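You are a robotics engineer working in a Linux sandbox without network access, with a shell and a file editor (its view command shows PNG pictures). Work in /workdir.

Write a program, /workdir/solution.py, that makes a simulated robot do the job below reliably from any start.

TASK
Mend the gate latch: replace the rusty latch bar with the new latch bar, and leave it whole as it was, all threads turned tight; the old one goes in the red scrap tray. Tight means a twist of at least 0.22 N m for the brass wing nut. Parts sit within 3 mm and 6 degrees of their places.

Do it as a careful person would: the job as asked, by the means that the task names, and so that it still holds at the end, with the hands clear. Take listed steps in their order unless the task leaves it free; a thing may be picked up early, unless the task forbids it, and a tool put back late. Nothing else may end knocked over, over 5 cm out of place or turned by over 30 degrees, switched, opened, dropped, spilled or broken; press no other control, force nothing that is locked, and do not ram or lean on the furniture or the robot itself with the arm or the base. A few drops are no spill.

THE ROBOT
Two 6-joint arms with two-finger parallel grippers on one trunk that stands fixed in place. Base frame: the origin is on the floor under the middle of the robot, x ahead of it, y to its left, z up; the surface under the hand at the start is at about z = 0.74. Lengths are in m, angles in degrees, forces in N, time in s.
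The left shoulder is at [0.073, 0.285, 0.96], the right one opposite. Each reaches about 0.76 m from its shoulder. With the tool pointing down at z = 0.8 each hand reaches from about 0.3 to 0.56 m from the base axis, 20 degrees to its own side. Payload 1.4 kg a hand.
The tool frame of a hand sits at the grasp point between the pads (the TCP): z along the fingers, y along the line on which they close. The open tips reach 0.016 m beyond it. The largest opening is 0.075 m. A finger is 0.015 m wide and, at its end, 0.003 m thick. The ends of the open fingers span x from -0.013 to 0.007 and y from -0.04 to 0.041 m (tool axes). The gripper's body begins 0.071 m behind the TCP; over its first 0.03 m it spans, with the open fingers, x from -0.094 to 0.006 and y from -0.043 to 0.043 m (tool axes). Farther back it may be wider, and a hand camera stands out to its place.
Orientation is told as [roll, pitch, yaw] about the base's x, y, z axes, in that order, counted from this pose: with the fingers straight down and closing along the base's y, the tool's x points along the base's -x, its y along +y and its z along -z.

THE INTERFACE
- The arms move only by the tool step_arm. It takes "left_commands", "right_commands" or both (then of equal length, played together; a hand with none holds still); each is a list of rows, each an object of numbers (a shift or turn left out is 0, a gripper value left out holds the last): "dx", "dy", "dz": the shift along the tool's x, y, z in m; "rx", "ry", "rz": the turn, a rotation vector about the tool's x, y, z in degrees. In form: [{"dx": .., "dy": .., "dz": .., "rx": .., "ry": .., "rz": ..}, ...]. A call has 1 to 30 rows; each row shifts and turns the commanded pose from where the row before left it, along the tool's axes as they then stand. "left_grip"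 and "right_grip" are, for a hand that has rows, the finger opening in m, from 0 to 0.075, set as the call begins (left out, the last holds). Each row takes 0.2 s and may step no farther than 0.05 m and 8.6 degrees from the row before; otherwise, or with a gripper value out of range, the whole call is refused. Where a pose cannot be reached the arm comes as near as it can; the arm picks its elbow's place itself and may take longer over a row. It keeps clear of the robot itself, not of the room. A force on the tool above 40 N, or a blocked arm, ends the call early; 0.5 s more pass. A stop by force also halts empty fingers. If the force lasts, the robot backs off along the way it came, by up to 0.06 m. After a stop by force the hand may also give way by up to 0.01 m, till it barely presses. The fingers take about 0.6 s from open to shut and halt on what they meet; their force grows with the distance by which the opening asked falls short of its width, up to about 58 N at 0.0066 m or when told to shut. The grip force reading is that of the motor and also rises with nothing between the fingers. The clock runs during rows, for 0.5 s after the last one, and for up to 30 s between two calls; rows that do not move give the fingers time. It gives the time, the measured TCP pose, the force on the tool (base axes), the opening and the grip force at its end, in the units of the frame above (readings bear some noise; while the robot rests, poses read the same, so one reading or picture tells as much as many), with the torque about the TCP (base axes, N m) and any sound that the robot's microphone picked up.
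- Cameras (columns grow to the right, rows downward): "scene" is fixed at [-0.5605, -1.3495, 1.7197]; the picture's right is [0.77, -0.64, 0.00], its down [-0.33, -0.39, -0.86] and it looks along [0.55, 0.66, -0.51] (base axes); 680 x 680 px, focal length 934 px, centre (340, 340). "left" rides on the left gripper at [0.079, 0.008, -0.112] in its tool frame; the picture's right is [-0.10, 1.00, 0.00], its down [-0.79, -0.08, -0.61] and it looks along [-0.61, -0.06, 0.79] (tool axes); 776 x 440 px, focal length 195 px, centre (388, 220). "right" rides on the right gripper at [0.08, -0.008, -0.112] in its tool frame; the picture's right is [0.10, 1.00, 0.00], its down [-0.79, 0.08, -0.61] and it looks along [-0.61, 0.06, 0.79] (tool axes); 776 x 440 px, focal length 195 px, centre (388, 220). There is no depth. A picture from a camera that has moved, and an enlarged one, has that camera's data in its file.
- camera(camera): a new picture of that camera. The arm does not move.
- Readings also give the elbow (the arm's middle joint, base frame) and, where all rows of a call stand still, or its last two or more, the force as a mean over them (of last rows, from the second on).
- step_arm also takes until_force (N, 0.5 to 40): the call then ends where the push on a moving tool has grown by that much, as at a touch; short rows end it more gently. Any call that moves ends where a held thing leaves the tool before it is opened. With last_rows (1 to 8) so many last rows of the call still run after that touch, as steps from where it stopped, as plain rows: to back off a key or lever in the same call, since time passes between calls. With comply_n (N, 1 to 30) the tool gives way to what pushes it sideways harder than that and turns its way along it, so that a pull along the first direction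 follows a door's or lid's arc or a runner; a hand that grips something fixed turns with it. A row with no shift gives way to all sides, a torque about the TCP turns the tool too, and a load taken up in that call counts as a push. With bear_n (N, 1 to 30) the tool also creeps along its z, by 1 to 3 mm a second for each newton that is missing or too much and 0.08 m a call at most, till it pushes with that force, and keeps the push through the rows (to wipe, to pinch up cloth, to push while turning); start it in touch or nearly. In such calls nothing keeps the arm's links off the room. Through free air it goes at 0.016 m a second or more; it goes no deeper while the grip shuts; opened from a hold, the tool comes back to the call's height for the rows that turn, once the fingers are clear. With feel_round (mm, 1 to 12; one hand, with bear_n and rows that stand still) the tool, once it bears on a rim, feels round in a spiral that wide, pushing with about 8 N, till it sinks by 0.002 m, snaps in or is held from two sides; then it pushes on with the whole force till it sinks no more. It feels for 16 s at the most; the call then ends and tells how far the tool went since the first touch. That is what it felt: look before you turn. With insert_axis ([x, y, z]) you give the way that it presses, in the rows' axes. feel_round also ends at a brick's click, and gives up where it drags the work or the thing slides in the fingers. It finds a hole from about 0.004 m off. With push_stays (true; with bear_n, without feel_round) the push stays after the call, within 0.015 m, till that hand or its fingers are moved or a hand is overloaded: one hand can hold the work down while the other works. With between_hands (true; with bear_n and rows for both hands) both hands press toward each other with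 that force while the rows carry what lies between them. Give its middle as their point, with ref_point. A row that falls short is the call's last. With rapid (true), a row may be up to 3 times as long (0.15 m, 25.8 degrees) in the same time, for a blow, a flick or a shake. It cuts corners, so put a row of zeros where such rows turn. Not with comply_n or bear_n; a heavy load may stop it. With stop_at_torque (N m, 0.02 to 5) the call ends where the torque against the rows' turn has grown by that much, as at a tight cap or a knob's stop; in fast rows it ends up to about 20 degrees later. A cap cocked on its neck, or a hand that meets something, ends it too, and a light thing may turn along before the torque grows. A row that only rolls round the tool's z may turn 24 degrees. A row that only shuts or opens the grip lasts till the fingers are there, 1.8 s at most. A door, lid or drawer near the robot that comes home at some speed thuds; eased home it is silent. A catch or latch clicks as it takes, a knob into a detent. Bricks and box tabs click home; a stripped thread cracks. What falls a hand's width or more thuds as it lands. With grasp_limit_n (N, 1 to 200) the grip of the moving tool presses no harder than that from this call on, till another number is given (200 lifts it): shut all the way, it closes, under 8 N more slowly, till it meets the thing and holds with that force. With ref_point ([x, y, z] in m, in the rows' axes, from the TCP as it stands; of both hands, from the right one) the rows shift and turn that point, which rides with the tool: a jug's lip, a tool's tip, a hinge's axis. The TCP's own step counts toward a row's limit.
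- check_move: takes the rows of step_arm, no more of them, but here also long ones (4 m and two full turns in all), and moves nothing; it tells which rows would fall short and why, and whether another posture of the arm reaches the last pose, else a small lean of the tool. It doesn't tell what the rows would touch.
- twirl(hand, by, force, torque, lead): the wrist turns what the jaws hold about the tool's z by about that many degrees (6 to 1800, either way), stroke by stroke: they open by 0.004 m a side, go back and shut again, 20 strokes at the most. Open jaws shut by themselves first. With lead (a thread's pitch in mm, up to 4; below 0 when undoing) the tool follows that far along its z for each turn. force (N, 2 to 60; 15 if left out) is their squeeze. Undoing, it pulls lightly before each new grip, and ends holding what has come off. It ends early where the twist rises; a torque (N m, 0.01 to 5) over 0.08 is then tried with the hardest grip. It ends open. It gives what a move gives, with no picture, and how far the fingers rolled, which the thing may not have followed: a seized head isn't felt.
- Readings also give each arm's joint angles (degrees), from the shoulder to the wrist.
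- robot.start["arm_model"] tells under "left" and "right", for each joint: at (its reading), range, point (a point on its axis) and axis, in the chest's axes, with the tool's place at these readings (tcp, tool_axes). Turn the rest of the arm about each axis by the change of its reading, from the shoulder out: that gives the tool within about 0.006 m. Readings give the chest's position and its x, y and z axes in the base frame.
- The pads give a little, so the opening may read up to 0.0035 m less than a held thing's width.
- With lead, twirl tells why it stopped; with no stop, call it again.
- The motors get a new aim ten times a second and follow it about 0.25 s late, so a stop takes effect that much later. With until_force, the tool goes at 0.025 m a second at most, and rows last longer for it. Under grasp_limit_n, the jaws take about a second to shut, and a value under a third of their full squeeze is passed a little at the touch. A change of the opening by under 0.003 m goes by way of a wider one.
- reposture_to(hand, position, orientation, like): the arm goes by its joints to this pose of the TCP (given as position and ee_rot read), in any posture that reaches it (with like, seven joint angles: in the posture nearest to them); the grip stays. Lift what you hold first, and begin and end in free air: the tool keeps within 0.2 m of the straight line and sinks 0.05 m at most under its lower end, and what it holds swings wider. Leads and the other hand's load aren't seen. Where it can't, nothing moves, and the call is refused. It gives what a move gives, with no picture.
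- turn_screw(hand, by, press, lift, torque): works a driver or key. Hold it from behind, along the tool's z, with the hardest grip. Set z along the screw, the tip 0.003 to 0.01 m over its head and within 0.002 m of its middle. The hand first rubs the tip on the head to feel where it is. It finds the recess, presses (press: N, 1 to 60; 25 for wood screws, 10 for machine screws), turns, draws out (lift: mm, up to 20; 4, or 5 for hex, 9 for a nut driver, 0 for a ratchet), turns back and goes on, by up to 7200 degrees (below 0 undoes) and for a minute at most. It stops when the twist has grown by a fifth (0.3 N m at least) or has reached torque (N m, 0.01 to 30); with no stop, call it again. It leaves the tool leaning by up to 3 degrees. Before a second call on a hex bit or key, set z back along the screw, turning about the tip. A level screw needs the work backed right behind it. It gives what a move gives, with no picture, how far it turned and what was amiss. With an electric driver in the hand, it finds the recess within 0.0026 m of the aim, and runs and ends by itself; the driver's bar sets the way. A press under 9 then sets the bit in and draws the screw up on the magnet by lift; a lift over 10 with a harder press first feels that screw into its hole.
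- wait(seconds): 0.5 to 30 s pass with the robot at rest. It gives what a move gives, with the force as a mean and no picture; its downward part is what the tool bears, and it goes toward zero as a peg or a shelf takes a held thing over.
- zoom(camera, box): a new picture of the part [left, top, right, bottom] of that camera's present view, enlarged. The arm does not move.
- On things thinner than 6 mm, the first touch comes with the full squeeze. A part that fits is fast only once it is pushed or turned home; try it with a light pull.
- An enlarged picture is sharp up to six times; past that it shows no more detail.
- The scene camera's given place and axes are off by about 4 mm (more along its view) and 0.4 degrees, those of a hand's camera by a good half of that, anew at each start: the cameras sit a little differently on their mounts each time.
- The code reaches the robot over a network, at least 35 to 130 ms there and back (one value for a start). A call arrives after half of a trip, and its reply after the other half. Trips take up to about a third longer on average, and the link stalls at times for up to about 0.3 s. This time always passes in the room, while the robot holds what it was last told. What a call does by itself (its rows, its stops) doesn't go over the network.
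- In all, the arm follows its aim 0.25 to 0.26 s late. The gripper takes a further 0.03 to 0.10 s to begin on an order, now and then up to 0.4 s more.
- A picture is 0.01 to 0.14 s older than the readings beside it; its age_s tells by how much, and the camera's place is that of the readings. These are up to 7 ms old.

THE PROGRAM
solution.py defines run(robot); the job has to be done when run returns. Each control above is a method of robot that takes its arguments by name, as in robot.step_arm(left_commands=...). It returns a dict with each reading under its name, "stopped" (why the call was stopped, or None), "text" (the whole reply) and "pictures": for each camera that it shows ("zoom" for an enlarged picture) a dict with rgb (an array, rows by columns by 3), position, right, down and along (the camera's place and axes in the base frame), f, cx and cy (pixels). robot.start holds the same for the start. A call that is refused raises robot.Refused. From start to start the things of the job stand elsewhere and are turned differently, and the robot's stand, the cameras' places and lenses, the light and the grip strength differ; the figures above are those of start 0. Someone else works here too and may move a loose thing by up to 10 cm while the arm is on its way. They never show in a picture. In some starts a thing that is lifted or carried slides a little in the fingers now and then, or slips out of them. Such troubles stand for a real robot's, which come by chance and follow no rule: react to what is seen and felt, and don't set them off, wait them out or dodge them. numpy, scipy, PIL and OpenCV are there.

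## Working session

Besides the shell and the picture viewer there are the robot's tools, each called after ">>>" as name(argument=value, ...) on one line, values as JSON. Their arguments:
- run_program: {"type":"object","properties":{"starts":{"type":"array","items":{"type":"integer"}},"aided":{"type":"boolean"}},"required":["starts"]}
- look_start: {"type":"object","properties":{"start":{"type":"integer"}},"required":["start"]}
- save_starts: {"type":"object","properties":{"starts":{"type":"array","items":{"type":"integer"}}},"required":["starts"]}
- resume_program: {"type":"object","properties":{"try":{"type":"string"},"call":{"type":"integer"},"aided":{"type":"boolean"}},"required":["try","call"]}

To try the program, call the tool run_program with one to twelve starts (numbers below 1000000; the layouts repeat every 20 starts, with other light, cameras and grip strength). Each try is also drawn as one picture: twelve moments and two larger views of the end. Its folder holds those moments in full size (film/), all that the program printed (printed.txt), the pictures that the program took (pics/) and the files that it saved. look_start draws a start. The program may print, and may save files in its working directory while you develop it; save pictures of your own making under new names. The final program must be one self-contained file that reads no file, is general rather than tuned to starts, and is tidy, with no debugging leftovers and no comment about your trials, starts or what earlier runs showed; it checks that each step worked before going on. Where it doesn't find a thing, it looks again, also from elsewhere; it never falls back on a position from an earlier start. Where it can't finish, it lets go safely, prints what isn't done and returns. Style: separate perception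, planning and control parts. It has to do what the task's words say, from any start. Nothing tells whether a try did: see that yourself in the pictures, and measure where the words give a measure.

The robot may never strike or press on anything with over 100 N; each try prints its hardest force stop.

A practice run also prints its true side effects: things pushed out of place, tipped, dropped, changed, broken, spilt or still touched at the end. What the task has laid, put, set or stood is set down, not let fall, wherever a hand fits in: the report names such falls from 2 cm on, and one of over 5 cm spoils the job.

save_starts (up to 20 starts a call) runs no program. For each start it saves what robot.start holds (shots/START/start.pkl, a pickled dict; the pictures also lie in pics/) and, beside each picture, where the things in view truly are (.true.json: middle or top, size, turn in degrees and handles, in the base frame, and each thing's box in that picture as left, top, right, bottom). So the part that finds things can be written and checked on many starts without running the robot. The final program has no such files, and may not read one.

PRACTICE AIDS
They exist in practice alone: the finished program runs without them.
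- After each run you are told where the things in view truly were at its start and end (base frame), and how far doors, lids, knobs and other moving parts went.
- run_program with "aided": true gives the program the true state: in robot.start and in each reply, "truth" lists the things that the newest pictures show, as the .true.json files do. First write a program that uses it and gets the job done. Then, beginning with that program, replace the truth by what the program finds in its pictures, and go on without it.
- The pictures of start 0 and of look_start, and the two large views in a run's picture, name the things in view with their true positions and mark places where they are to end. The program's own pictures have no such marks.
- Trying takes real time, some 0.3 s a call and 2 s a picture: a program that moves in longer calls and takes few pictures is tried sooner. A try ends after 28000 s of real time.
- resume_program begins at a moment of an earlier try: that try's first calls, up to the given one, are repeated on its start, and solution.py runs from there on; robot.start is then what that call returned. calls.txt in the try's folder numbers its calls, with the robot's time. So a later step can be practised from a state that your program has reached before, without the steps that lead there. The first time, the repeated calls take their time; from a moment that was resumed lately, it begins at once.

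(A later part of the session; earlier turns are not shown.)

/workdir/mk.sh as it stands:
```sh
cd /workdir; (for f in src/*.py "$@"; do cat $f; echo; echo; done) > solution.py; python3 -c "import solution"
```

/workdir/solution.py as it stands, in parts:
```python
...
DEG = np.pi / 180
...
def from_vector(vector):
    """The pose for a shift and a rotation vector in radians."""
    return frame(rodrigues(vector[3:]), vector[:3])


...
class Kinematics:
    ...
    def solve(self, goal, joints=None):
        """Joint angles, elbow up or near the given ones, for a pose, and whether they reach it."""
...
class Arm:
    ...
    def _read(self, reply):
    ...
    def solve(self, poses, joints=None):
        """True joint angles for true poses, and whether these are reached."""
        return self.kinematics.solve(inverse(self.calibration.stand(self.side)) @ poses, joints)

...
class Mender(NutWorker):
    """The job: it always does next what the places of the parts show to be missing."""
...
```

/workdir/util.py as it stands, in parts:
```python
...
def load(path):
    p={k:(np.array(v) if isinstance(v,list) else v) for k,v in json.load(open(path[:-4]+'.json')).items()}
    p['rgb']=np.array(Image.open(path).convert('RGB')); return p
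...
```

```bash
cd /workdir; cat tr.sh; sh tr.sh 016_start83 118 165 | cut -c1-210
```

```text
# tr.sh RUN_START FROM TO [grep-v]
awk -v a=$2 -v b=$3 '{n=substr($1,2)+0} n>=a && n<=b' runs/$1/trace.txt | grep -vE "${4:-^$}" | tr -s ' ' | sed 's/\[ /[/g; s/ \]/]/g'
[118 206s] align left True ['0.97/265/True'] [386.5 -8. 740. 0. -101.2] err[1.5 -1. 0.] yaw-0.2 tilt0
[118 206s] measure near wing nut True [(0.95, 129)] [0. -0.8 1.9 0.4 -0.3] err[0.8 -0.1 1.3] yaw-0.5 tilt0
[119 208s] arm l 5 at [337.9 -57.1 816.3 -0.2 0. -11.9] off [-2.4 -2.3 1.4 0.1 -0.2 -0.4] o46.4 F [2. -2.9 1.1] T0.02
[120 208s] align left True ['0.96/223/True'] [386.3 -8.2 740. 0. -101.1] err[1.3 -1.2 0.] yaw-0.1 tilt0
[120 208s] measure near wing nut True [(0.91, 129)] [-0.1 -0.1 0.7 0.4 0.6] err[1.3 -0.6 0.1] yaw0.5 tilt0
[121 209s] arm l 1 at [339.1 -55.8 814. 0.1 0.1 -10.6] off [-1.6 -0.4 0.4 -0.2 0.3 -0.1] o46.4 F [-3. 3.7 0.] T-0.01
[122 210s] arm l 1 at [343. -55.4 815.5 0.3 -0.3 -10.4] off [2.2 -0. 1.9 -0.1 -0.1 0.1] o46.4 F [-3.1 2.2 -0.9] T0.01
[123 210s] arm l 1 at [342.6 -55. 813.7 0.3 -0.3 -10.3] off [1.8 0.3 0. -0.1 -0.1 0.2] o46.4 F [0.9 -1. -0.1] T0.01
[124 212s] arm l 1 at [343.1 -56.1 813.8 0.1 -0.3 -10.3] off [2.4 -0.8 0.1 -0.4 -0.1 0.2] o34.6 F [1.8 -1.9 0.6] T-0.04
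[125 213s] arm l 5 at [340.9 -56.3 814.2 -0. -0.3 63.4] off [-0.8 0.7 0.3 0.2 -0.1 -0.8] o34.6 F [3.8 -1.6 0.9] T-0.09
[126 214s] arm l 1 at [342.4 -55.2 814.1 0.1 -0.1 64.] off [0.7 1.7 0.1 0.1 0. -0.1] o46.4 F [1.8 -0.9 -0.3] T-0.02
[127 217s] arm l 13 at [342.8 -51.2 812.8 -0.5 0.4 -115.8] off [-0.2 3.1 -1.1 0.5 0.3 0.2] o46.4 F [4.1 -6.9 -1.6] T0.04
[128 217s] align left True ['0.94/171/True'] [386.2 -8. 740. 0. -101.1] err[1.2 -1. 0.] yaw-0.1 tilt0
[128 217s] measure near wing nut True [(0.9, 114)] [-0.2 -0.1 0.6 0.9 74.] err[1.1 -0.4 0.1] yaw0.9 tilt0
[129 218s] arm l 1 at [343.8 -53.1 812.6 -0.1 0. -116.8] off [0.8 1. -1.2 0.1 0.1 0.3] o46.4 F [1.3 -2.4 -0.5] T0.03
[130 219s] arm l 1 at [343.3 -52.9 812.7 -0.2 0. -116.9] off [0.3 1.2 -1.1 0.1 0.2 0.2] o34.6 F [1.9 -2.7 -0.3] T0.02
[131 223s] arm l 13 at [339.2 -59.8 813.7 0.1 0.5 63.7] off [-2.4 -2.9 -0.7 -0.4 0.3 -0.5] o34.6 F [2.4 -2.4 0.4] T-0.06
[132 224s] arm l 1 at [340. -57. 813.3 0.4 0.4 64.1] off [-1.7 -0.2 -1.2 -0.2 0.5 -0.1] o45.4 F [1.2 -0.6 -1.5] T0.01
[133 227s] arm l 13 at [344.4 -36.6 811.4 -2. 2.9 -114.3] off [1.5 17.5 -3. 3.4 0.6 1.6] o45.4 F [2.2 1.2 0.3] T0.11
[134 227s] align left True ['0.92/172/True'] [386. -7.9 740. 0. -101.] err[1. -0.9 0.] yaw-0.0 tilt0
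[134 227s] measure near wing nut True [(0.95, 122)] [0.1 -0.2 1.1 0.4 -106.1] err[0.9 -0.5 -0.5] yaw-0.2 tilt0
[135 228s] arm l 1 at [345.7 -34.4 811.2 -1.9 3.1 -115.3] off [2.9 19.6 -3.1 3.6 0.3 1.9] o45.7 F [2.5 0.7 -2.4] T0.22
[136 229s] arm l 1 at [345.6 -35.1 811.4 -1.9 3.1 -115.7] off [2.9 19. -2.8 3.6 0.3 1.5] o45.7 F [1.7 6.7 -3.2] T0.21
[137 230s] arm l 1 at [348.5 -38.2 811.7 -1. 2.8 -116.1] off [5.7 15.8 -2.6 2.9 -0.3 1.1] o32.8 F [1.4 5.6 -0.1] T0.09
[138 233s] arm l 13 at [331.2 -73. 813.3 0.1 3.8 62.9] off [-10.2 -16.3 -1.6 -3.3 1.8 -1.3] o32.8 F [2.9 -6.3 0.] T-0.07
[139 234s] !! ["left hand out of reach, approached as far as the arm can: row 1 (row 1: the arm can't take that pose from this posture; short by 0.0 m and 4.0 degrees)"]
[139 234s] TROUBLE the left arm fell short: out of reach
[139 234s] -- recover
[139 234s] -- let_go left
[140 235s] arm l 1 at [332.3 -73.2 812.7 0. 4.1 63.] off [-0.1 0.1 -0. 0. 0. -0.] o45.7 F [0.4 -1.4 0.] T0.04
[141 236s] arm l 1 at [331.3 -72.1 813.3 0.5 3.9 63.1] off [-1.1 1.2 0.6 0.4 0.3 0.] o57.6 F [-1.3 0.7 -0.2] T0.02
[142 237s] arm l 4 at [336.9 -59.8 844.9 1. 3.6 63.] off [4.5 13.5 0.2 0.9 0.7 -0.1] o57.6 F [-2.8 1.8 -0.8] T0.02
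[142 237s] == find near wing nut
[143 240s] arm l 8 at [350.6 -40.8 902.4 0.5 0.3 0.3] off [8.5 14.6 2.4 0.5 0.3 0.3] o74.9 F [-4.5 3.8 -1.4] T0.01
[144 240s] align left True ['0.91/366/True'] [386. -8.1 740. 0. -101.1] err[3. -0.1 0.] yaw-0.1 tilt0
[144 240s] seek near wing nut 0.9 [(0.9, 125), (0.9, 125), (0.9, 125)] [-0. 0.7 0.4 2.2 72.4] err[3.3 -0.7 -1.2] yaw1.4 tilt0
[144 240s] == unscrew near wing nut
[144 240s] turning left 0 180 -51 137 c0.2
[145 243s] arm l 1 at [352.9 -40.3 901.6 0.5 0.2 0.5] off [10.8 15. 1.6 0.5 0.2 0.5] o45.7 F [-4.3 5.6 -1.3] T0.02
[146 246s] arm l 12 at [350. -39.6 844.2 1. 1.8 -118.2] off [7.3 14.9 -1.3 0.6 0.4 0.4] o45.7 F [2.7 -3.3 0.1] T0.05
[147 246s] align left True ['0.93/203/True'] [385.9 -8. 740. 0. -101.1] err[2.9 0. 0.] yaw-0.1 tilt0
[147 246s] measure near wing nut True [(0.92, 129)] [0.3 -0.3 1.4 0.9 72.3] err[2.5 -0.7 -0.2] yaw1.2 tilt0
[148 248s] arm l 5 at [348.5 -40.3 815.8 -0.2 1.1 -118.6] off [6.4 14.1 1.5 0.7 0.4 0.3] o45.7 F [-0.5 1.7 1.2] T0.02
[149 248s] align left True ['0.92/185/True'] [385.9 -7.9 740. 0. -101.1] err[2.9 0.1 0.] yaw-0.1 tilt0
[149 248s] measure near wing nut True [(0.92, 130)] [0.2 -0.4 1.3 0.9 72.2] err[2.4 -0.6 -0.3] yaw1.1 tilt0
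[150 249s] arm l 1 at [350.3 -41.5 815.9 0.3 1. -118.3] off [8.2 12.9 1.6 0.3 -0. 0.6] o45.7 F [2.2 -1.3 0.2] T-0.03
[151 250s] arm l 1 at [341. -47.6 813.3 -0. 1.1 -119.1] off [-1.1 6.8 -1. 0.5 0.3 -0.1] o45.7 F [-3.1 5.4 0.] T-0.02
[152 250s] arm l 1 at [340.4 -47.1 811.4 -0.6 1.3 -119.1] off [-1.6 7.2 -2.9 1. 0.7 -0.2] o45.7 F [-1.1 3.9 0.3] T0.00
[153 252s] arm l 1 at [343.1 -49.7 811.2 0.2 1.2 -118.8] off [1.1 4.7 -3.2 0.6 0. 0.1] o34.6 F [-1.4 2.2 0.9] T0.00
[154 255s] arm l 11 at [336.5 -57.6 812.4 -0.1 2.8 34.4] off [-4.3 -1.3 -2.4 -1.7 2.2 -1.6] o34.6 F [0.7 -5.2 -2.1] T-0.06
[155 256s] arm l 1 at [347.2 -45.4 811.7 0.6 0.5 36.] off [6.4 10.9 -3.1 0.2 0.8 0.] o45.7 F [1.6 -1.2 0.] T-0.01
[156 259s] arm l 13 at [363.2 -27.6 819.9 -0.9 3.8 -142.3] off [19.9 26.9 5.1 3. -2.5 1.8] o45.4 F [5.6 -1.5 0.8] T0.10
[157 259s] align left True ['0.92/169/False', '0.92/169/True'] [372.6 7.7 740. 0. -116.7] err[-0.4 -0.3 0.] yaw0.3 tilt0
[157 259s] measure near wing nut False [(0.5, 60)] [-0. 0. 1.8 0. -132.9] err[-0.5 -1.2 -0.7] yaw-19.6 tilt0
[157 259s] TROUBLE the near wing nut is not as it was left
[157 259s] -- recover
[157 259s] -- let_go left
[158 261s] arm l 1 at [364.2 -11.4 817. -2.6 4.2 -142.5] off [1.8 15.1 -2.3 1.4 0.5 -0.2] o45.7 F [0.5 -1.3 0.8] T-0.03
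[159 262s] arm l 1 at [365. -11. 817. -2.6 4.2 -142.5] off [2.6 15.6 -2.3 1.4 0.5 -0.2] o57.6 F [1.1 -3.6 -0.5] T0.01
[160 264s] arm l 4 at [369.7 -13.7 850.5 -2.2 4.1 -142.4] off [7.3 12.9 -0.9 1. 0.3 -0.1] o57.6 F [-0.8 0.5 -0.9] T0.03
[160 264s] == find near wing nut
[161 267s] arm l 14 at [324.7 -16.7 899.2 0.6 0.4 -0.2] off [7.2 9.5 -0.8 0.6 0.4 -0.2] o74.5 F [2.4 -2.8 0.1] T-0.05
[162 267s] align left True ['0.91/319/True'] [373.6 8. 740. 0. -116.6] err[0.6 0. 0.] yaw0.4 tilt0
[162 267s] seek near wing nut 0.9 [(0.9, 133), (0.9, 133), (0.9, 133)] [-0.1 0.1 3. 0.6 156.9] err[0.5 -0.9 0.4] yaw0.3 tilt0
[162 267s] == unscrew near wing nut
[162 267s] turning left 0 180 -7 181 c0.1
[163 271s] arm l 1 at [323.3 -16.8 899.5 0.7 0.6 -0.2] off [5.7 9.4 -0.5 0.7 0.6 -0.2] o45.7 F [-0.6 -0.2 -0.9] T0.01
[164 273s] arm l 7 at [322.5 -15.7 849.3 0.5 -0.1 -49.5] off [5.1 9. 1.3 0.4 0.2 0.2] o45.7 F [0.1 -0.9 0.9] T0.01
[165 273s] align left True ['0.96/246/True'] [373.9 7.9 740. 0. -116.6] err[0.9 -0.1 0.] yaw0.4 tilt0
[165 273s] measure near wing nut True [(0.89, 128)] [-0.2 -0.3 3.5 0.4 156.9] err[0.8 -0.7 0.9] yaw0.3 tilt0
```

```bash
cd /workdir; cat > t49.py <<'EOF'
# t49 RUN FROM TO: raw log with tracked commanded pose
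import pickle,sys
from solution import *
np.set_printoptions(suppress=True, linewidth=200, precision=1)
r=sys.argv[1]; a,b=map(int,sys.argv[2:4]); L=pickle.load(open(f'runs/{r}/log.pkl','rb'))
for i,(n,kw,o) in enumerate(L,1):
    if a<=i<=b and n=='step_arm':
        s='left' if 'left_commands' in kw else 'right'
        print(i,len(kw[s+'_commands']),'rapid'*('rapid' in kw),kw.get(s+'_grip'),o['clock'],np.array(o[s+'_position'])*1e3,o[s+'_ee_rot'],o[s+'_joint angles'],np.array(o[s+'_elbow'])*1e3)
        if len(sys.argv)>4 and i==int(sys.argv[4]): print(o['text']); print(np.array([list(x.values()) for x in kw[s+'_commands']])*[1e3,1e3,1e3,1,1,1])
EOF
python3 t49.py 016_start83 110 142 133; grep -n "turning" runs/016_start83/trace.txt | head -3
```

```text
110 16  None 198.1 [344.6  71.9 799.3] [-3.3, -6.0, 17.5] [34.5, 31.1, 0.0, 107.3, 35.2, 92.7, 51.7] [ 189.  211. 1186.]
112 6  None 200.2 [343.4  72.7 787.5] [-2.8, -5.7, 17.6] [34.5, 32.9, 0.0, 107.7, 33.7, 92.8, 51.9] [ 195.1  207.  1181.9]
113 1  None 201.0 [343.7  73.  788.1] [-2.8, -5.7, 17.6] [34.5, 32.8, 0.0, 107.7, 33.8, 92.7, 51.8] [ 194.2  208.  1181.9]
114 1  0.0466 202.0 [342.9  73.8 787.6] [-2.7, -5.6, 17.4] [34.4, 32.8, 0.0, 107.8, 33.8, 92.7, 51.6] [ 194.2  208.  1181.9]
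115 4  None 203.4 [343.9  73.4 818.4] [-2.7, -5.7, 17.4] [34.4, 29.2, 0.0, 105.2, 40.0, 92.8, 51.6] [ 183.1  216.1 1190. ]
117 6  0.046 205.9 [334.4 -59.3 848.8] [-3.2, 0.7, -11.4] [48.2, 52.7, 0.0, 58.3, 67.6, 87.0, 36.9] [ 213.   129.  1120.2]
119 5  None 207.8 [334.2 -58.3 819.6] [-3.6, 1.1, -11.6] [47.9, 54.1, 0.0, 62.5, 62.1, 86.4, 36.4] [ 217.   125.9 1115. ]
121 1  None 208.9 [338.2 -55.6 817.6] [-3.1, 1.0, -10.0] [47.5, 54.4, 0.0, 62.3, 62.2, 86.9, 37.5] [ 219.1  127.  1114. ]
122 1  None 209.7 [342.  -55.1 819. ] [-2.9, 0.7, -9.8] [47.2, 54.7, 0.0, 61.4, 62.7, 87.3, 37.4] [ 220.1  126.9 1112. ]
123 1  None 210.5 [340.4 -55.9 817.3] [-3.0, 0.7, -9.9] [47.4, 54.7, 0.0, 61.8, 62.2, 87.2, 37.5] [ 219.   126.9 1113.1]
124 1  0.0 211.5 [340.4 -57.4 817.4] [-3.3, 0.7, -10.0] [47.4, 54.7, 0.0, 61.8, 62.0, 86.9, 37.5] [ 219.   126.9 1113.1]
125 5 rapid None 213.1 [338.1 -56.4 818.8] [0.1, 3.2, 63.7] [45.7, 42.5, 0.0, 84.2, 52.3, 86.9, 109.4] [ 199.   158.  1155.1]
126 1  0.046 214.1 [337.7 -56.9 818.7] [0.2, 3.4, 64.0] [45.7, 42.5, 0.0, 84.2, 52.3, 86.7, 109.7] [ 199.   158.  1155.1]
127 13 rapid None 217.3 [336.8 -52.5 812.5] [-1.3, -3.1, -115.8] [55.5, 51.1, 0.0, 68.9, 59.6, 86.7, -60.3] [ 188.   114.  1126.1]
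129 1  None 218.4 [338.3 -56.  813.9] [-0.6, -3.6, -116.6] [55.6, 50.9, 0.0, 69.0, 58.9, 86.6, -61.0] [ 186.9  114.  1127.1]
130 1  0.0 219.4 [337.8 -55.8 814. ] [-0.7, -3.6, -116.7] [55.6, 50.9, 0.0, 69.0, 59.0, 86.5, -61.1] [ 186.9  114.  1127.1]
131 13 rapid None 222.6 [336.5 -60.5 818.7] [0.2, 4.0, 64.0] [45.9, 42.7, 0.0, 84.1, 52.1, 86.2, 110.0] [ 198.   157.2 1154. ]
132 1  0.046 223.6 [335.5 -59.1 818.1] [0.5, 3.8, 64.1] [45.9, 42.7, 0.0, 84.0, 52.4, 86.2, 110.0] [ 199.   156.9 1154. ]
133 13 rapid None 226.8 [339.2 -39.  811.9] [-2.6, -0.6, -114.0] [54.8, 51.5, 0.0, 68.8, 61.6, 88.2, -59.2] [ 190.9  114.9 1124.1]
clock: 226.8
left_position: [0.3392, -0.039, 0.8119]
left_ee_rot: [-2.6, -0.6, -114.0]
left_wrist_force: [2.2, 1.2, 0.3]
left_ft_torque: [0.04, 0.05, 0.11]
left_opening: 0.0454
left_gripper_force: 0.1
left_joint angles: [54.8, 51.5, 0.0, 68.8, 61.6, 88.2, -59.2]
left_elbow: [0.1909, 0.1149, 1.1241]
right_position: [0.2362, -0.5121, 0.9513]
right_ee_rot: [-1.8, 1.9, -44.4]
right_wrist_force: [0.2, -0.2, -0.2]
right_ft_torque: [-0.03, -0.02, -0.05]
right_opening: 0.0749
right_gripper_force: 0.0
right_joint angles: [-48.4, 12.3, 0.0, 97.8, 71.6, 91.9, -4.1]
right_elbow: [0.1109, -0.357, 1.2181]
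left joints allow a turn about the tool's z of: [50.0, -180.0]
chest position: [0.0, 0.0001, 0.9602]
chest axes: [[1.0, 0.0, 0.0], [0.0, 1.0, -0.0001], [0.0, 0.0001, 1.0]]
[[-5.9 -1.4  5.8 -0.8 -0.3 13.5]
 [ 0.1  0.4  0.2 -0.  -0.  13.9]
 [ 5.2  0.3  0.5 -0.   0.  14.5]
 [-0.   0.4  0.4 -0.   0.  13.8]
 [-0.   0.4  0.4 -0.   0.1 13.8]
 [ 0.   0.4  0.4  0.   0.1 13.8]
 [ 0.1  0.3  0.5  0.   0.1 13.8]
 [ 0.   0.3  0.4  0.   0.1 13.8]
 [ 0.8  0.1 -1.3  0.1 -0.1 13.8]
 [-2.1  0.3 -4.1 -0.1 -0.8 13.9]
 [-0.1  0.1  0.3  0.1  0.  13.8]
 [-0.3  0.2  0.   0.1 -0.  13.8]
 [-0.3  0.3 -0.2 -0.  -0.1 13.8]]
135 1  None 227.8 [339.2 -38.8 811.8] [-2.5, -0.7, -115.3] [54.8, 51.2, 0.0, 69.4, 61.3, 88.2, -60.5] [ 190.  116. 1125.]
136 1  None 228.6 [339.1 -39.4 812. ] [-2.5, -0.7, -115.7] [54.9, 51.2, 0.0, 69.4, 61.3, 88.1, -60.9] [ 190.1  114.9 1124.8]
137 1  0.0 229.6 [342.2 -42.4 812.3] [-1.6, -1.0, -116.1] [54.9, 51.2, 0.0, 69.2, 60.5, 88.4, -61.2] [ 190.1  114.9 1124.8]
138 13 rapid None 232.8 [328.7 -74.2 819. ] [0.2, 7.3, 63.1] [46.7, 43.2, 0.0, 83.9, 50.6, 83.1, 109.9] [ 198.1  154.1 1152. ]
139 1  0.046 234.2 [327.8 -75.9 818.4] [0.1, 7.6, 62.9] [46.8, 43.3, 0.0, 84.0, 50.3, 82.8, 109.9] [ 198.   152.9 1151.9]
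140 1  None 235.0 [327.8 -75.8 818.4] [0.1, 7.6, 62.9] [46.8, 43.3, 0.0, 84.0, 50.3, 82.8, 109.9] [ 198.   152.9 1151.9]
141 1  0.0577 236.0 [326.8 -74.5 818.9] [0.6, 7.4, 63.0] [46.8, 43.3, 0.0, 83.8, 50.9, 82.8, 109.8] [ 198.   152.9 1151.9]
142 4  None 237.4 [334.7 -60.6 850.3] [1.0, 7.1, 63.2] [44.8, 40.2, 0.0, 81.5, 57.0, 82.9, 108.0] [ 195.1  165.9 1161.9]
37:[28 63s]   turning left -8 180 -3 185 c0.7
151:[116 203s]   turning left 0 180 -23 165 c0.0
190:[144 240s]   turning left 0 180 -51 137 c0.2
```

```bash
cd /workdir; cat > t50.py <<'EOF'
import pickle,glob,re
from solution import *
np.set_printoptions(suppress=True, linewidth=200, precision=1)
J={'left':[],'right':[]}
for f in sorted(glob.glob('runs/*/log.pkl')):
    L=pickle.load(open(f,'rb'))
    for i,e in enumerate(L,1):
        try: n,kw,o=e
        except Exception: continue
        if n=='step_arm':
            for s in J: J[s].append(o[s+'_joint angles'])
            if 'out of reach' in o['text']:
                s='left' if 'left_commands' in kw else 'right'
                print(f[5:17],i,len(kw[s+'_commands']),o[s+'_joint angles'],[l for l in o['text'].split('\n') if 'reach' in l][0][55:220])
for s in J: print(s,np.min(J[s],0),np.max(J[s],0))
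r='016_start83'; st=pickle.load(open(f'runs/{r}/start.pkl','rb')); L=pickle.load(open(f'runs/{r}/log.pkl','rb'))
class R: start=st
a=Mender(R).arms['left']; C=a.read_pose
for i,(n,kw,o) in enumerate(L[:150],1):
    if 'left_commands' in kw:
        for row in kw['left_commands']: C=C@from_vector(np.array(list(row.values()))*[1,1,1,DEG,DEG,DEG])
        a._read(o); q,_=a.kinematics.solve(C,a.joints)
        if i>120 or i<60: print(i,q/DEG,(q-a.joints)/DEG)
EOF
python3 t50.py
```

```text
008_start7/l 63 13 [15.7, 11.9, 0.0, 131.8, 32.6, 89.7, 117.6] an: row 13 (row 13: joint 6 at its end (1 is at the shoulder); short by 0.001 m and 5.0 degrees)
008_start7/l 64 1 [15.4, 11.9, 0.0, 131.8, 32.6, 89.4, 117.6] an: row 1 (row 1: joint 6 at its end (1 is at the shoulder); short by 0.002 m and 5.0 degrees)
008_start7/l 65 1 [15.2, 11.9, 0.0, 131.8, 32.6, 89.4, 117.5] an: row 1 (row 1: joint 6 at its end (1 is at the shoulder); short by 0.001 m and 5.0 degrees)
008_start7/l 66 1 [15.2, 11.9, 0.0, 131.8, 32.6, 89.4, 117.7] an: row 1 (row 1: joint 6 at its end (1 is at the shoulder); short by 0.003 m and 5.0 degrees)
008_start7/l 67 1 [14.6, 11.5, 0.0, 132.5, 32.0, 89.0, 117.6] an: row 1 (row 1: joint 6 at its end (1 is at the shoulder); short by 0.003 m and 4.0 degrees)
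008_start7/l 68 1 [14.5, 11.5, 0.0, 132.5, 32.0, 89.0, 117.8] an: row 1 (row 1: joint 6 at its end (1 is at the shoulder); short by 0.007 m and 4.0 degrees)
008_start7/l 69 1 [14.3, 11.5, 0.0, 132.5, 32.0, 89.0, 117.7] an: row 1 (row 1: joint 6 at its end (1 is at the shoulder); short by 0.006 m and 4.0 degrees)
008_start7/l 70 1 [14.0, 11.5, 0.0, 132.5, 32.0, 88.7, 117.7] an: row 1 (row 1: joint 6 at its end (1 is at the shoulder); short by 0.006 m and 4.0 degrees)
008_start7/l 71 1 [13.8, 11.5, 0.0, 132.5, 32.0, 88.7, 117.7] an: row 1 (row 1: joint 6 at its end (1 is at the shoulder); short by 0.007 m and 3.0 degrees)
008_start7/l 75 13 [15.4, 12.0, 0.0, 131.6, 32.5, 89.3, 117.5] an: row 13 (row 13: joint 6 at its end (1 is at the shoulder); short by 0.001 m and 4.0 degrees)
008_start7/l 76 1 [15.2, 11.8, 0.0, 131.7, 32.5, 89.4, 117.6] an: row 1 (row 1: joint 6 at its end (1 is at the shoulder); short by 0.003 m and 4.0 degrees)
008_start7/l 80 13 [15.9, 11.2, 0.0, 132.4, 32.0, 89.6, 117.5] an: row 13 (row 13: joint 6 at its end (1 is at the shoulder); short by 0.001 m and 5.0 degrees)
008_start7/l 81 1 [15.7, 11.2, 0.0, 132.4, 32.0, 89.6, 117.6] an: row 1 (row 1: joint 6 at its end (1 is at the shoulder); short by 0.004 m and 5.0 degrees)
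008_start7/l 82 1 [15.2, 11.2, 0.0, 132.4, 32.0, 89.3, 117.5] an: row 1 (row 1: joint 6 at its end (1 is at the shoulder); short by 0.004 m and 5.0 degrees)
008_start7/l 83 1 [15.1, 11.3, 0.0, 132.4, 32.2, 89.3, 117.6] an: row 1 (row 1: joint 6 at its end (1 is at the shoulder); short by 0.003 m and 4.0 degrees)
008_start7/l 84 1 [14.6, 11.2, 0.0, 132.4, 32.2, 89.0, 117.6] an: row 1 (row 1: joint 6 at its end (1 is at the shoulder); short by 0.004 m and 4.0 degrees)
008_start7/l 85 1 [14.6, 11.3, 0.0, 132.4, 32.4, 89.0, 117.8] an: row 1 (row 1: joint 6 at its end (1 is at the shoulder); short by 0.006 m and 4.0 degrees)
008_start7/l 86 1 [14.4, 11.3, 0.0, 132.4, 32.4, 89.0, 117.8] an: row 1 (row 1: joint 6 at its end (1 is at the shoulder); short by 0.006 m and 3.0 degrees)
008_start7/l 87 1 [14.3, 11.3, 0.0, 132.1, 32.4, 89.0, 117.8] an: row 1 (row 1: joint 6 at its end (1 is at the shoulder); short by 0.006 m and 3.0 degrees)
008_start7/l 88 1 [14.0, 11.5, 0.0, 132.0, 32.6, 88.9, 117.7] an: row 1 (row 1: joint 6 at its end (1 is at the shoulder); short by 0.008 m and 4.0 degrees)
008_start7/l 92 13 [14.9, 12.2, 0.0, 132.0, 32.0, 89.5, 117.6] an: row 13 (row 13: joint 6 at its end (1 is at the shoulder); short by 0.002 m and 4.0 degrees)
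008_start7/l 93 1 [14.9, 12.1, 0.0, 132.0, 32.1, 89.5, 117.6] an: row 1 (row 1: joint 6 at its end (1 is at the shoulder); short by 0.008 m and 4.0 degrees)
008_start7/l 94 1 [14.6, 12.1, 0.0, 132.0, 32.1, 89.2, 117.6] an: row 1 (row 1: joint 6 at its end (1 is at the shoulder); short by 0.008 m and 4.0 degrees)
008_start7/l 95 1 [14.4, 11.7, 0.0, 132.0, 32.2, 89.2, 117.6] an: row 1 (row 1: joint 6 at its end (1 is at the shoulder); short by 0.007 m and 4.0 degrees)
008_start7/l 96 1 [14.1, 11.5, 0.0, 132.0, 32.2, 89.0, 117.6] an: row 1 (row 1: joint 6 at its end (1 is at the shoulder); short by 0.007 m and 3.0 degrees)
008_start7/l 97 1 [14.1, 11.5, 0.0, 132.0, 32.2, 89.0, 117.6] an: row 1 (row 1: joint 6 at its end (1 is at the shoulder); short by 0.008 m and 3.0 degrees)
008_start7/l 98 1 [13.9, 11.4, 0.0, 132.0, 32.5, 88.8, 117.6] an: row 1 (row 1: joint 6 at its end (1 is at the shoulder); short by 0.007 m and 3.0 degrees)
008_start7/l 99 1 [13.8, 11.2, 0.0, 132.2, 32.5, 88.8, 117.6] an: row 1 (row 1: joint 6 at its end (1 is at the shoulder); short by 0.007 m and 3.0 degrees)
008_start7/l 100 1 [13.6, 11.2, 0.0, 132.3, 32.5, 88.8, 117.5] an: row 1 (row 1: joint 6 at its end (1 is at the shoulder); short by 0.008 m and 3.0 degrees)
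008_start7/l 104 13 [15.5, 11.4, 0.0, 131.8, 32.8, 89.4, 117.2] an: row 13 (row 13: joint 6 at its end (1 is at the shoulder); short by 0.001 m and 5.0 degrees)
008_start7/l 105 1 [15.4, 11.3, 0.0, 131.8, 32.9, 89.3, 117.6] an: row 1 (row 1: joint 6 at its end (1 is at the shoulder); short by 0.002 m and 5.0 degrees)
008_start7/l 106 1 [15.3, 11.2, 0.0, 131.9, 32.9, 89.4, 117.8] an: row 1 (row 1: joint 6 at its end (1 is at the shoulder); short by 0.002 m and 4.0 degrees)
008_start7/l 107 1 [15.2, 11.2, 0.0, 131.9, 32.9, 89.4, 117.7] an: row 1 (row 1: joint 6 at its end (1 is at the shoulder); short by 0.002 m and 4.0 degrees)
008_start7/l 108 1 [14.6, 11.2, 0.0, 131.9, 32.9, 89.0, 117.7] an: row 1 (row 1: joint 6 at its end (1 is at the shoulder); short by 0.003 m and 4.0 degrees)
008_start7/l 109 1 [14.4, 11.0, 0.0, 132.1, 32.9, 89.0, 117.5] an: row 1 (row 1: joint 6 at its end (1 is at the shoulder); short by 0.005 m and 4.0 degrees)
008_start7/l 110 1 [14.4, 11.0, 0.0, 132.1, 33.0, 89.1, 117.8] an: row 1 (row 1: joint 6 at its end (1 is at the shoulder); short by 0.008 m and 4.0 degrees)
008_start7/l 111 1 [14.4, 11.0, 0.0, 132.2, 32.9, 89.1, 117.7] an: row 1 (row 1: joint 6 at its end (1 is at the shoulder); short by 0.008 m and 3.0 degrees)
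008_start7/l 112 1 [13.8, 11.1, 0.0, 132.2, 32.9, 88.8, 117.7] an: row 1 (row 1: joint 6 at its end (1 is at the shoulder); short by 0.006 m and 3.0 degrees)
008_start7/l 117 14 [15.1, 11.4, 0.0, 131.6, 33.1, 89.6, 117.4] an: row 14 (row 14: joint 6 at its end (1 is at the shoulder); short by 0.001 m and 13.0 degrees)
008_start7/l 169 14 [15.1, 10.0, 0.0, 132.4, 32.9, 89.1, 117.4] an: row 14 (row 14: joint 6 at its end (1 is at the shoulder); short by 0.002 m and 11.0 degrees)
008_start7/l 170 1 [15.1, 10.0, 0.0, 132.4, 32.9, 89.1, 117.4] an: row 1 (row 1: joint 6 at its end (1 is at the shoulder); short by 0.002 m and 14.0 degrees)
008_start7/l 171 1 [15.0, 9.9, 0.0, 132.6, 32.8, 89.2, 117.4] an: row 1 (row 1: joint 6 at its end (1 is at the shoulder); short by 0.003 m and 14.0 degrees)
008_start7/l 172 1 [14.7, 9.9, 0.0, 132.6, 32.8, 88.9, 117.5] an: row 1 (row 1: joint 6 at its end (1 is at the shoulder); short by 0.003 m and 14.0 degrees)
012_start52/ 24 10 [55.2, 40.3, 0.0, 88.0, 70.2, 79.4, 23.9] an: row 9 (row 9: the arm would meet the robot's body; short by 0.005 m and 1.0 degrees)
012_start52/ 382 5 [61.6, 41.7, 0.0, 89.3, 62.8, 85.9, 9.6] an: row 4 (row 4: the arm would meet the robot's body; short by 0.006 m and 0.0 degrees)
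012_start52/ 383 1 [61.6, 41.7, 0.0, 89.3, 62.8, 85.9, 9.6] an: row 1 (row 1: the arm would meet the robot's body; short by 0.005 m and 1.0 degrees)
012_start52/ 386 7 [57.8, 35.9, 0.0, 93.0, 61.4, 81.8, 9.7] an: row 6 (row 6: the arm would meet the robot's body; short by 0.012 m and 6.0 degrees)
012_start52/ 392 7 [57.8, 38.5, 0.0, 88.6, 65.8, 81.0, 8.9] an: row 6 (row 6: the arm would meet the robot's body; short by 0.011 m and 6.0 degrees)
012_start52/ 398 7 [57.8, 38.8, 0.0, 88.4, 65.8, 80.9, 8.4] an: row 6 (row 6: the arm would meet the robot's body; short by 0.01 m and 5.0 degrees)
012_start52/ 404 7 [57.3, 39.3, 0.0, 88.1, 66.4, 80.3, 7.7] an: row 6 (row 6: the arm would meet the robot's body; short by 0.009 m and 5.0 degrees)
012_start52/ 410 7 [57.8, 39.2, 0.0, 87.8, 66.7, 81.2, 9.1] an: row 6 (row 6: the arm would meet the robot's body; short by 0.01 m and 5.0 degrees)
012_start52/ 416 7 [57.5, 38.6, 0.0, 88.6, 65.9, 80.6, 8.6] an: row 6 (row 6: the arm would meet the robot's body; short by 0.011 m and 6.0 degrees)
016_start83/ 139 1 [46.8, 43.3, 0.0, 84.0, 50.3, 82.8, 109.9] n: row 1 (row 1: the arm can't take that pose from this posture; short by 0.0 m and 4.0 degrees)
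left [ -7.8 -12.2   0.   32.9 -45.2  25.9 -92.3] [ 71.6  74.6   0.  138.3  84.  124.6 112.4]
right [ -53.5  -14.1    0.    38.8  -43.1   37.2 -110.3] [ 69.9  67.    0.  158.   87.  151.2 117.8]
4 [ -5.   -6.1 117.1  68.6  89.8  -4.9] [-0.6 -0.8  0.9 -0.5 -0.5 -0.8]
8 [26.  38.5 67.5 74.5 89.7 25.9] [ 0.3  0.8 -1.1  0.9 -0.   0.4]
10 [28.2 33.2 86.2 59.6 86.8 88.2] [ 0.2 -0.6  0.1 -0.1 -0.1  0.4]
12 [ 33.9  40.2  74.4  64.1  86.7 -26.6] [ 0.1 -0.9  0.2 -0.3 -0.  -0.1]
14 [25.8 31.  70.4 77.1 86.8 26.6] [-0.2 -0.6 -0.1  0.3 -0.1  0.2]
17 [ -6.8  -6.5 117.4  68.3  87.2  -6.7] [-0.1 -0.4  0.6 -0.  -0.1 -0.4]
30 [ -6.8  -6.5 117.4  68.3  87.2  -6.7] [-0.1 -0.3  0.3  0.  -0.1 -0.2]
31 [26.6 33.7 91.7 46.  89.4 15.2] [ 0.4  0.8 -0.8  0.5  0.5  0.4]
33 [26.8 37.1 94.8 40.7 90.1 15.7] [ 0.3  0.5  0.8 -0.7  0.4  0.4]
35 [26.8 37.1 94.8 40.7 90.1 15.7] [ 0.3  0.5  0.7 -0.6  0.3  0.4]
36 [ 24.5  33.7  98.3  49.7  94.4 109. ] [-0.1 -0.6  0.6 -0.4 -0.4  0.5]
37 [ 24.5  33.7  98.4  49.7  94.4 109. ] [-0.  -0.5  0.4 -0.2 -0.5  0.3]
38 [ 29.6  34.6  96.7  44.5  79.5 -66.7] [ 0.3 -0.6  0.   0.3 -0.2 -0.2]
40 [ 29.6  35.2  96.1  44.2  79.4 -66.9] [ 0.2 -0.1  0.1 -0.2 -0.5 -0.5]
41 [ 29.5  35.1  97.1  43.9  79.3 -67.1] [ 0.1 -0.   0.3 -0.1 -0.3 -0.5]
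42 [ 29.5  35.1  97.1  43.9  79.3 -67.1] [ 0.1 -0.1  0.1  0.3 -0.3 -0.3]
43 [ 24.5  33.6  98.4  49.8  94.4 109. ] [ 0.1 -0.8  0.2  0.4  0.1  0.7]
44 [ 24.5  33.6  98.4  49.8  94.4 109. ] [ 0.1 -0.6 -0.   0.3  0.   0.4]
45 [ 29.7  34.5  96.8  44.6  79.4 -66.8] [ 0.3 -0.9  0.4  0.  -0.3 -0.4]
47 [ 29.5  34.5  96.7  44.2  79.3 -67.3] [ 0.1 -0.9  0.4 -0.3 -0.1 -0.3]
48 [ 29.5  34.5  96.7  44.2  79.3 -67.3] [ 0.2 -0.8  0.2 -0.1 -0.1 -0.1]
49 [ 24.5  33.5  98.4  49.8  94.4 109. ] [ 0.1 -0.7  0.2  0.3 -0.   0.5]
50 [ 24.5  33.5  98.4  49.8  94.4 109. ] [ 0.1 -0.7  0.2  0.1  0.1  0.5]
51 [ 29.7  34.5  96.8  44.7  79.4 -66.6] [ 0.3 -0.9  0.3 -0.2 -0.1 -0.2]
53 [ 29.6  34.4  96.3  44.2  79.4 -66. ] [ 0.2 -0.7 -0.3 -0.  -0.1  0.4]
54 [ 29.6  34.4  96.3  44.2  79.4 -66. ] [ 0.2 -0.8 -0.2  0.  -0.2  0.4]
55 [ 24.6  33.5  98.3  50.   94.4 109.1] [ 0.1 -0.7  0.2  0.3 -0.   0.7]
56 [ 24.6  33.5  98.3  50.   94.4 109.1] [ 0.1 -0.6  0.1  0.1  0.   0.3]
57 [ 29.7  34.4  96.8  44.8  79.3 -66.6] [ 0.3 -0.8  0.1  0.4 -0.  -0. ]
59 [ 29.5  34.4  96.2  44.8  79.6 -67.4] [ 0.2 -0.8 -0.4  0.2  0.1 -0.1]
121 [47.4 55.2 61.7 62.3 87.3 37.7] [-0.1  0.7 -0.6  0.1  0.3  0.2]
122 [47.2 55.2 61.5 62.4 87.6 37.5] [-0.   0.4  0.3 -0.3  0.3  0.1]
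123 [47.6 54.1 62.8 61.8 87.4 37.6] [ 0.2 -0.6  0.9 -0.4  0.2  0.1]
124 [47.6 54.1 62.8 61.8 87.4 37.6] [ 0.1 -0.7  1.1 -0.3  0.5  0.2]
125 [ 46.   42.   84.5  52.   86.5 110.3] [ 0.3 -0.5  0.4 -0.3 -0.4  0.9]
126 [ 46.   42.   84.5  52.   86.5 110.3] [ 0.3 -0.5  0.3 -0.3 -0.2  0.6]
127 [ 55.8  50.3  69.4  58.8  86.4 -60.5] [ 0.3 -0.8  0.4 -0.7 -0.3 -0.2]
129 [ 55.9  50.1  68.8  58.7  86.4 -61.3] [ 0.3 -0.8 -0.1 -0.2 -0.1 -0.3]
130 [ 55.9  50.1  68.8  58.7  86.4 -61.3] [ 0.2 -0.8 -0.2 -0.3 -0.1 -0.3]
131 [ 46.   42.   84.4  52.1  86.7 110.3] [ 0.1 -0.8  0.5  0.   0.6  0.4]
132 [ 46.   42.   84.4  52.1  86.7 110.3] [ 0.1 -0.8  0.3 -0.2  0.5  0.3]
133 [ 55.8  50.3  69.   59.   86.5 -60.2] [ 1.  -1.3  0.3 -2.7 -1.7 -0.9]
135 [ 56.1  50.1  69.1  59.4  86.2 -61.5] [ 1.2 -1.1 -0.3 -1.8 -2.  -1. ]
136 [ 56.7  49.9  68.1  58.   85.2 -62. ] [ 1.8 -1.4 -1.1 -3.3 -3.  -1.2]
137 [ 56.7  49.9  68.1  58.   85.2 -62. ] [ 1.9 -1.4 -1.  -2.5 -3.2 -0.8]
138 [ 46.1  42.   84.3  52.2  86.6 110.4] [-0.6 -1.3  0.4  1.7  3.6  0.4]
139 [ 46.1  42.   84.3  52.2  86.6 110.4] [-0.8 -1.4  0.3  2.   3.8  0.5]
140 [ 46.1  42.   84.3  52.2  86.6 110.4] [-0.8 -1.4  0.3  2.1  3.8  0.5]
141 [ 46.1  42.   84.3  52.2  86.6 110.4] [-0.8 -1.4  0.5  1.3  3.8  0.5]
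142 [ 46.2  39.6  79.9  58.6  86.7 110.6] [ 1.4 -0.6 -1.6  1.6  3.7  2.5]
143 [46.8 52.1 46.9 81.7 90.7 47.7] [ 2.   2.  -3.4  2.5  3.8  2.6]
145 [46.8 52.1 46.9 81.7 90.7 47.7] [ 2.   1.9 -3.2  2.5  3.8  2.6]
146 [ 56.4  47.8  67.   64.7  92.3 -61.4] [ 1.6  1.2 -3.1  2.6  3.7  2. ]
148 [ 55.4  51.3  69.8  60.2  90.7 -61.9] [ 1.   2.1 -1.9  1.6  3.3  2.1]
150 [ 56.   51.6  68.8  60.6  90.6 -61.4] [ 1.3  2.4 -2.9  2.4  3.1  2.3]
```

```bash
cd /workdir; cat > t51.py <<'EOF'
import glob,re,sys,numpy as np
np.set_printoptions(suppress=True, linewidth=200, precision=1)
S=[];G=[];B=[]
for f in sorted(sum((glob.glob(f'runs/{r}_*/trace.txt') for r in sys.argv[1:]),[])):
    prev=None
    for l in open(f):
        m=re.match(r'\[(\d+) .* arm (.) (\d+) at \[(.*?)\] off \[(.*?)\] o(\S+)',l)
        if not m: continue
        at,off=(np.array(m[i].split(),float) for i in (4,5)); o=float(m[6]); cur=(f[5:17]+':'+m[1],m[2],int(m[3]),at,off,o)
        if prev and prev[1]==m[2] and int(m[3])==1 and 5<prev[5]-o<32 and at[2]<830: S.append((np.linalg.norm(prev[4][:2]),prev[4][2],cur[0],o))
        if at[2]>838 and int(m[3])>3: G.append((np.linalg.norm(off[:3]),np.linalg.norm(off[3:]),cur[0],o))
        if int(m[3])>=7 and 44<o<48 and at[2]<826: B.append((off[2],np.linalg.norm(off[:2]),cur[0]))
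        prev=cur
for n,X in(('shut',S),('free',G),('back',B)):
    print(n,len(X),np.percentile([x[0] for x in X],[0,1,50,90,99,100]),np.percentile([x[1] for x in X],[0,1,50,90,99,100]))
    print('  ',[(round(float(x[0]),1),round(float(x[1]),1),*x[2:]) for x in sorted(X,reverse=n!='back')[:14]])
EOF
python3 t51.py 016 012
```

```text
shut 2217 [ 0.   0.1  0.8  1.4  2.5 19.2] [-3.6 -2.1  0.   0.8  1.6  2.9]
   [(19.2, -2.8, '016_start83/:137', 32.8), (13.0, -1.6, '016_start83/:547', 17.3), (7.4, -2.9, '016_start83/:153', 34.6), (4.2, 0.6, '012_start45/:461', 34.5), (3.7, -2.5, '016_start83/:798', 34.6), (3.4, -1.2, '016_start87/:342', 34.2), (3.4, -2.4, '016_start83/:791', 34.6), (3.3, -1.2, '016_start83/:770', 34.6), (3.3, -0.1, '016_start83/:640', 34.6), (3.0, -1.5, '016_start83/:233', 34.6), (3.0, 1.8, '012_start57/:71', 34.6), (2.9, -0.9, '016_start83/:194', 34.6), (2.9, 1.6, '016_start87/:453', 34.2), (2.8, 0.7, '016_start83/:224', 34.6)]
free 774 [  0.2   0.5   1.9   4.   45.5 120.2] [ 0.   0.1  0.4  0.7  3.3 38.6]
   [(120.2, 36.9, '016_start89/:457', 21.3), (120.0, 38.6, '012_start45/:427', 21.5), (119.2, 36.8, '012_start49/:487', 21.5), (87.3, 9.7, '016_start83/:465', 21.2), (84.9, 4.0, '016_start94/:345', 21.4), (72.4, 0.8, '016_start92/:441', 21.3), (64.4, 0.6, '016_start86/:331', 21.4), (57.4, 0.2, '012_start44/:104', 34.6), (41.1, 0.2, '012_start44/:437', 34.6), (38.1, 0.4, '016_start90/:433', 21.3), (38.1, 0.4, '012_start50/:419', 21.2), (28.7, 5.9, '016_start80/:348', 21.5), (18.6, 1.0, '016_start83/:855', 46.4), (18.0, 1.4, '016_start83/:453', 33.1)]
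back 1751 [-5.1 -3.3  0.   1.   1.9  5.1] [ 0.   0.1  0.9  1.9  4.9 33.5]
   [(-5.1, 12.8, '016_start83/:289'), (-4.7, 1.9, '012_start53/:579'), (-4.5, 1.5, '012_start53/:75'), (-4.1, 1.6, '012_start53/:89'), (-4.1, 2.5, '012_start53/:526'), (-4.0, 1.4, '012_start53/:96'), (-3.8, 1.1, '012_start53/:54'), (-3.7, 0.4, '012_start53/:34'), (-3.7, 2.4, '016_start99/:85'), (-3.6, 0.4, '012_start53/:128'), (-3.6, 1.3, '012_start53/:41'), (-3.5, 0.6, '012_start53/:68'), (-3.5, 1.1, '012_start53/:103'), (-3.5, 1.3, '012_start53/:110')]
```

```bash
cd /workdir; grep -n TROUBLE runs/016_start87/trace.txt runs/016_start89/trace.txt runs/016_start83/trace.txt | cut -c1-150
```

```text
runs/016_start87/trace.txt:145:[120 205s] TROUBLE the fingers have slipped off the pivot wing nut
runs/016_start87/trace.txt:589:[422 642s] TROUBLE the rosette has slipped out of the fingers
runs/016_start87/trace.txt:619:[439 662s] TROUBLE the rosette has slipped out of the fingers
runs/016_start89/trace.txt:521:[388 565s] TROUBLE the rosette is not where it was
runs/016_start89/trace.txt:542:[398 578s] TROUBLE the rosette is not between the fingers
runs/016_start83/trace.txt:179:[139 234s] TROUBLE the left arm fell short: out of reach
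runs/016_start83/trace.txt:207:[157 259s] TROUBLE the near wing nut is not as it was left
runs/016_start83/trace.txt:224:[166 275s] TROUBLE the near wing nut is not between the fingers
runs/016_start83/trace.txt:349:[256 399s] TROUBLE the near wing nut is not between the fingers
runs/016_start83/trace.txt:411:[294 442s] TROUBLE the fingers have not got the far wing nut
runs/016_start83/trace.txt:715:[498 729s] TROUBLE the rosette has slipped out of the fingers
```

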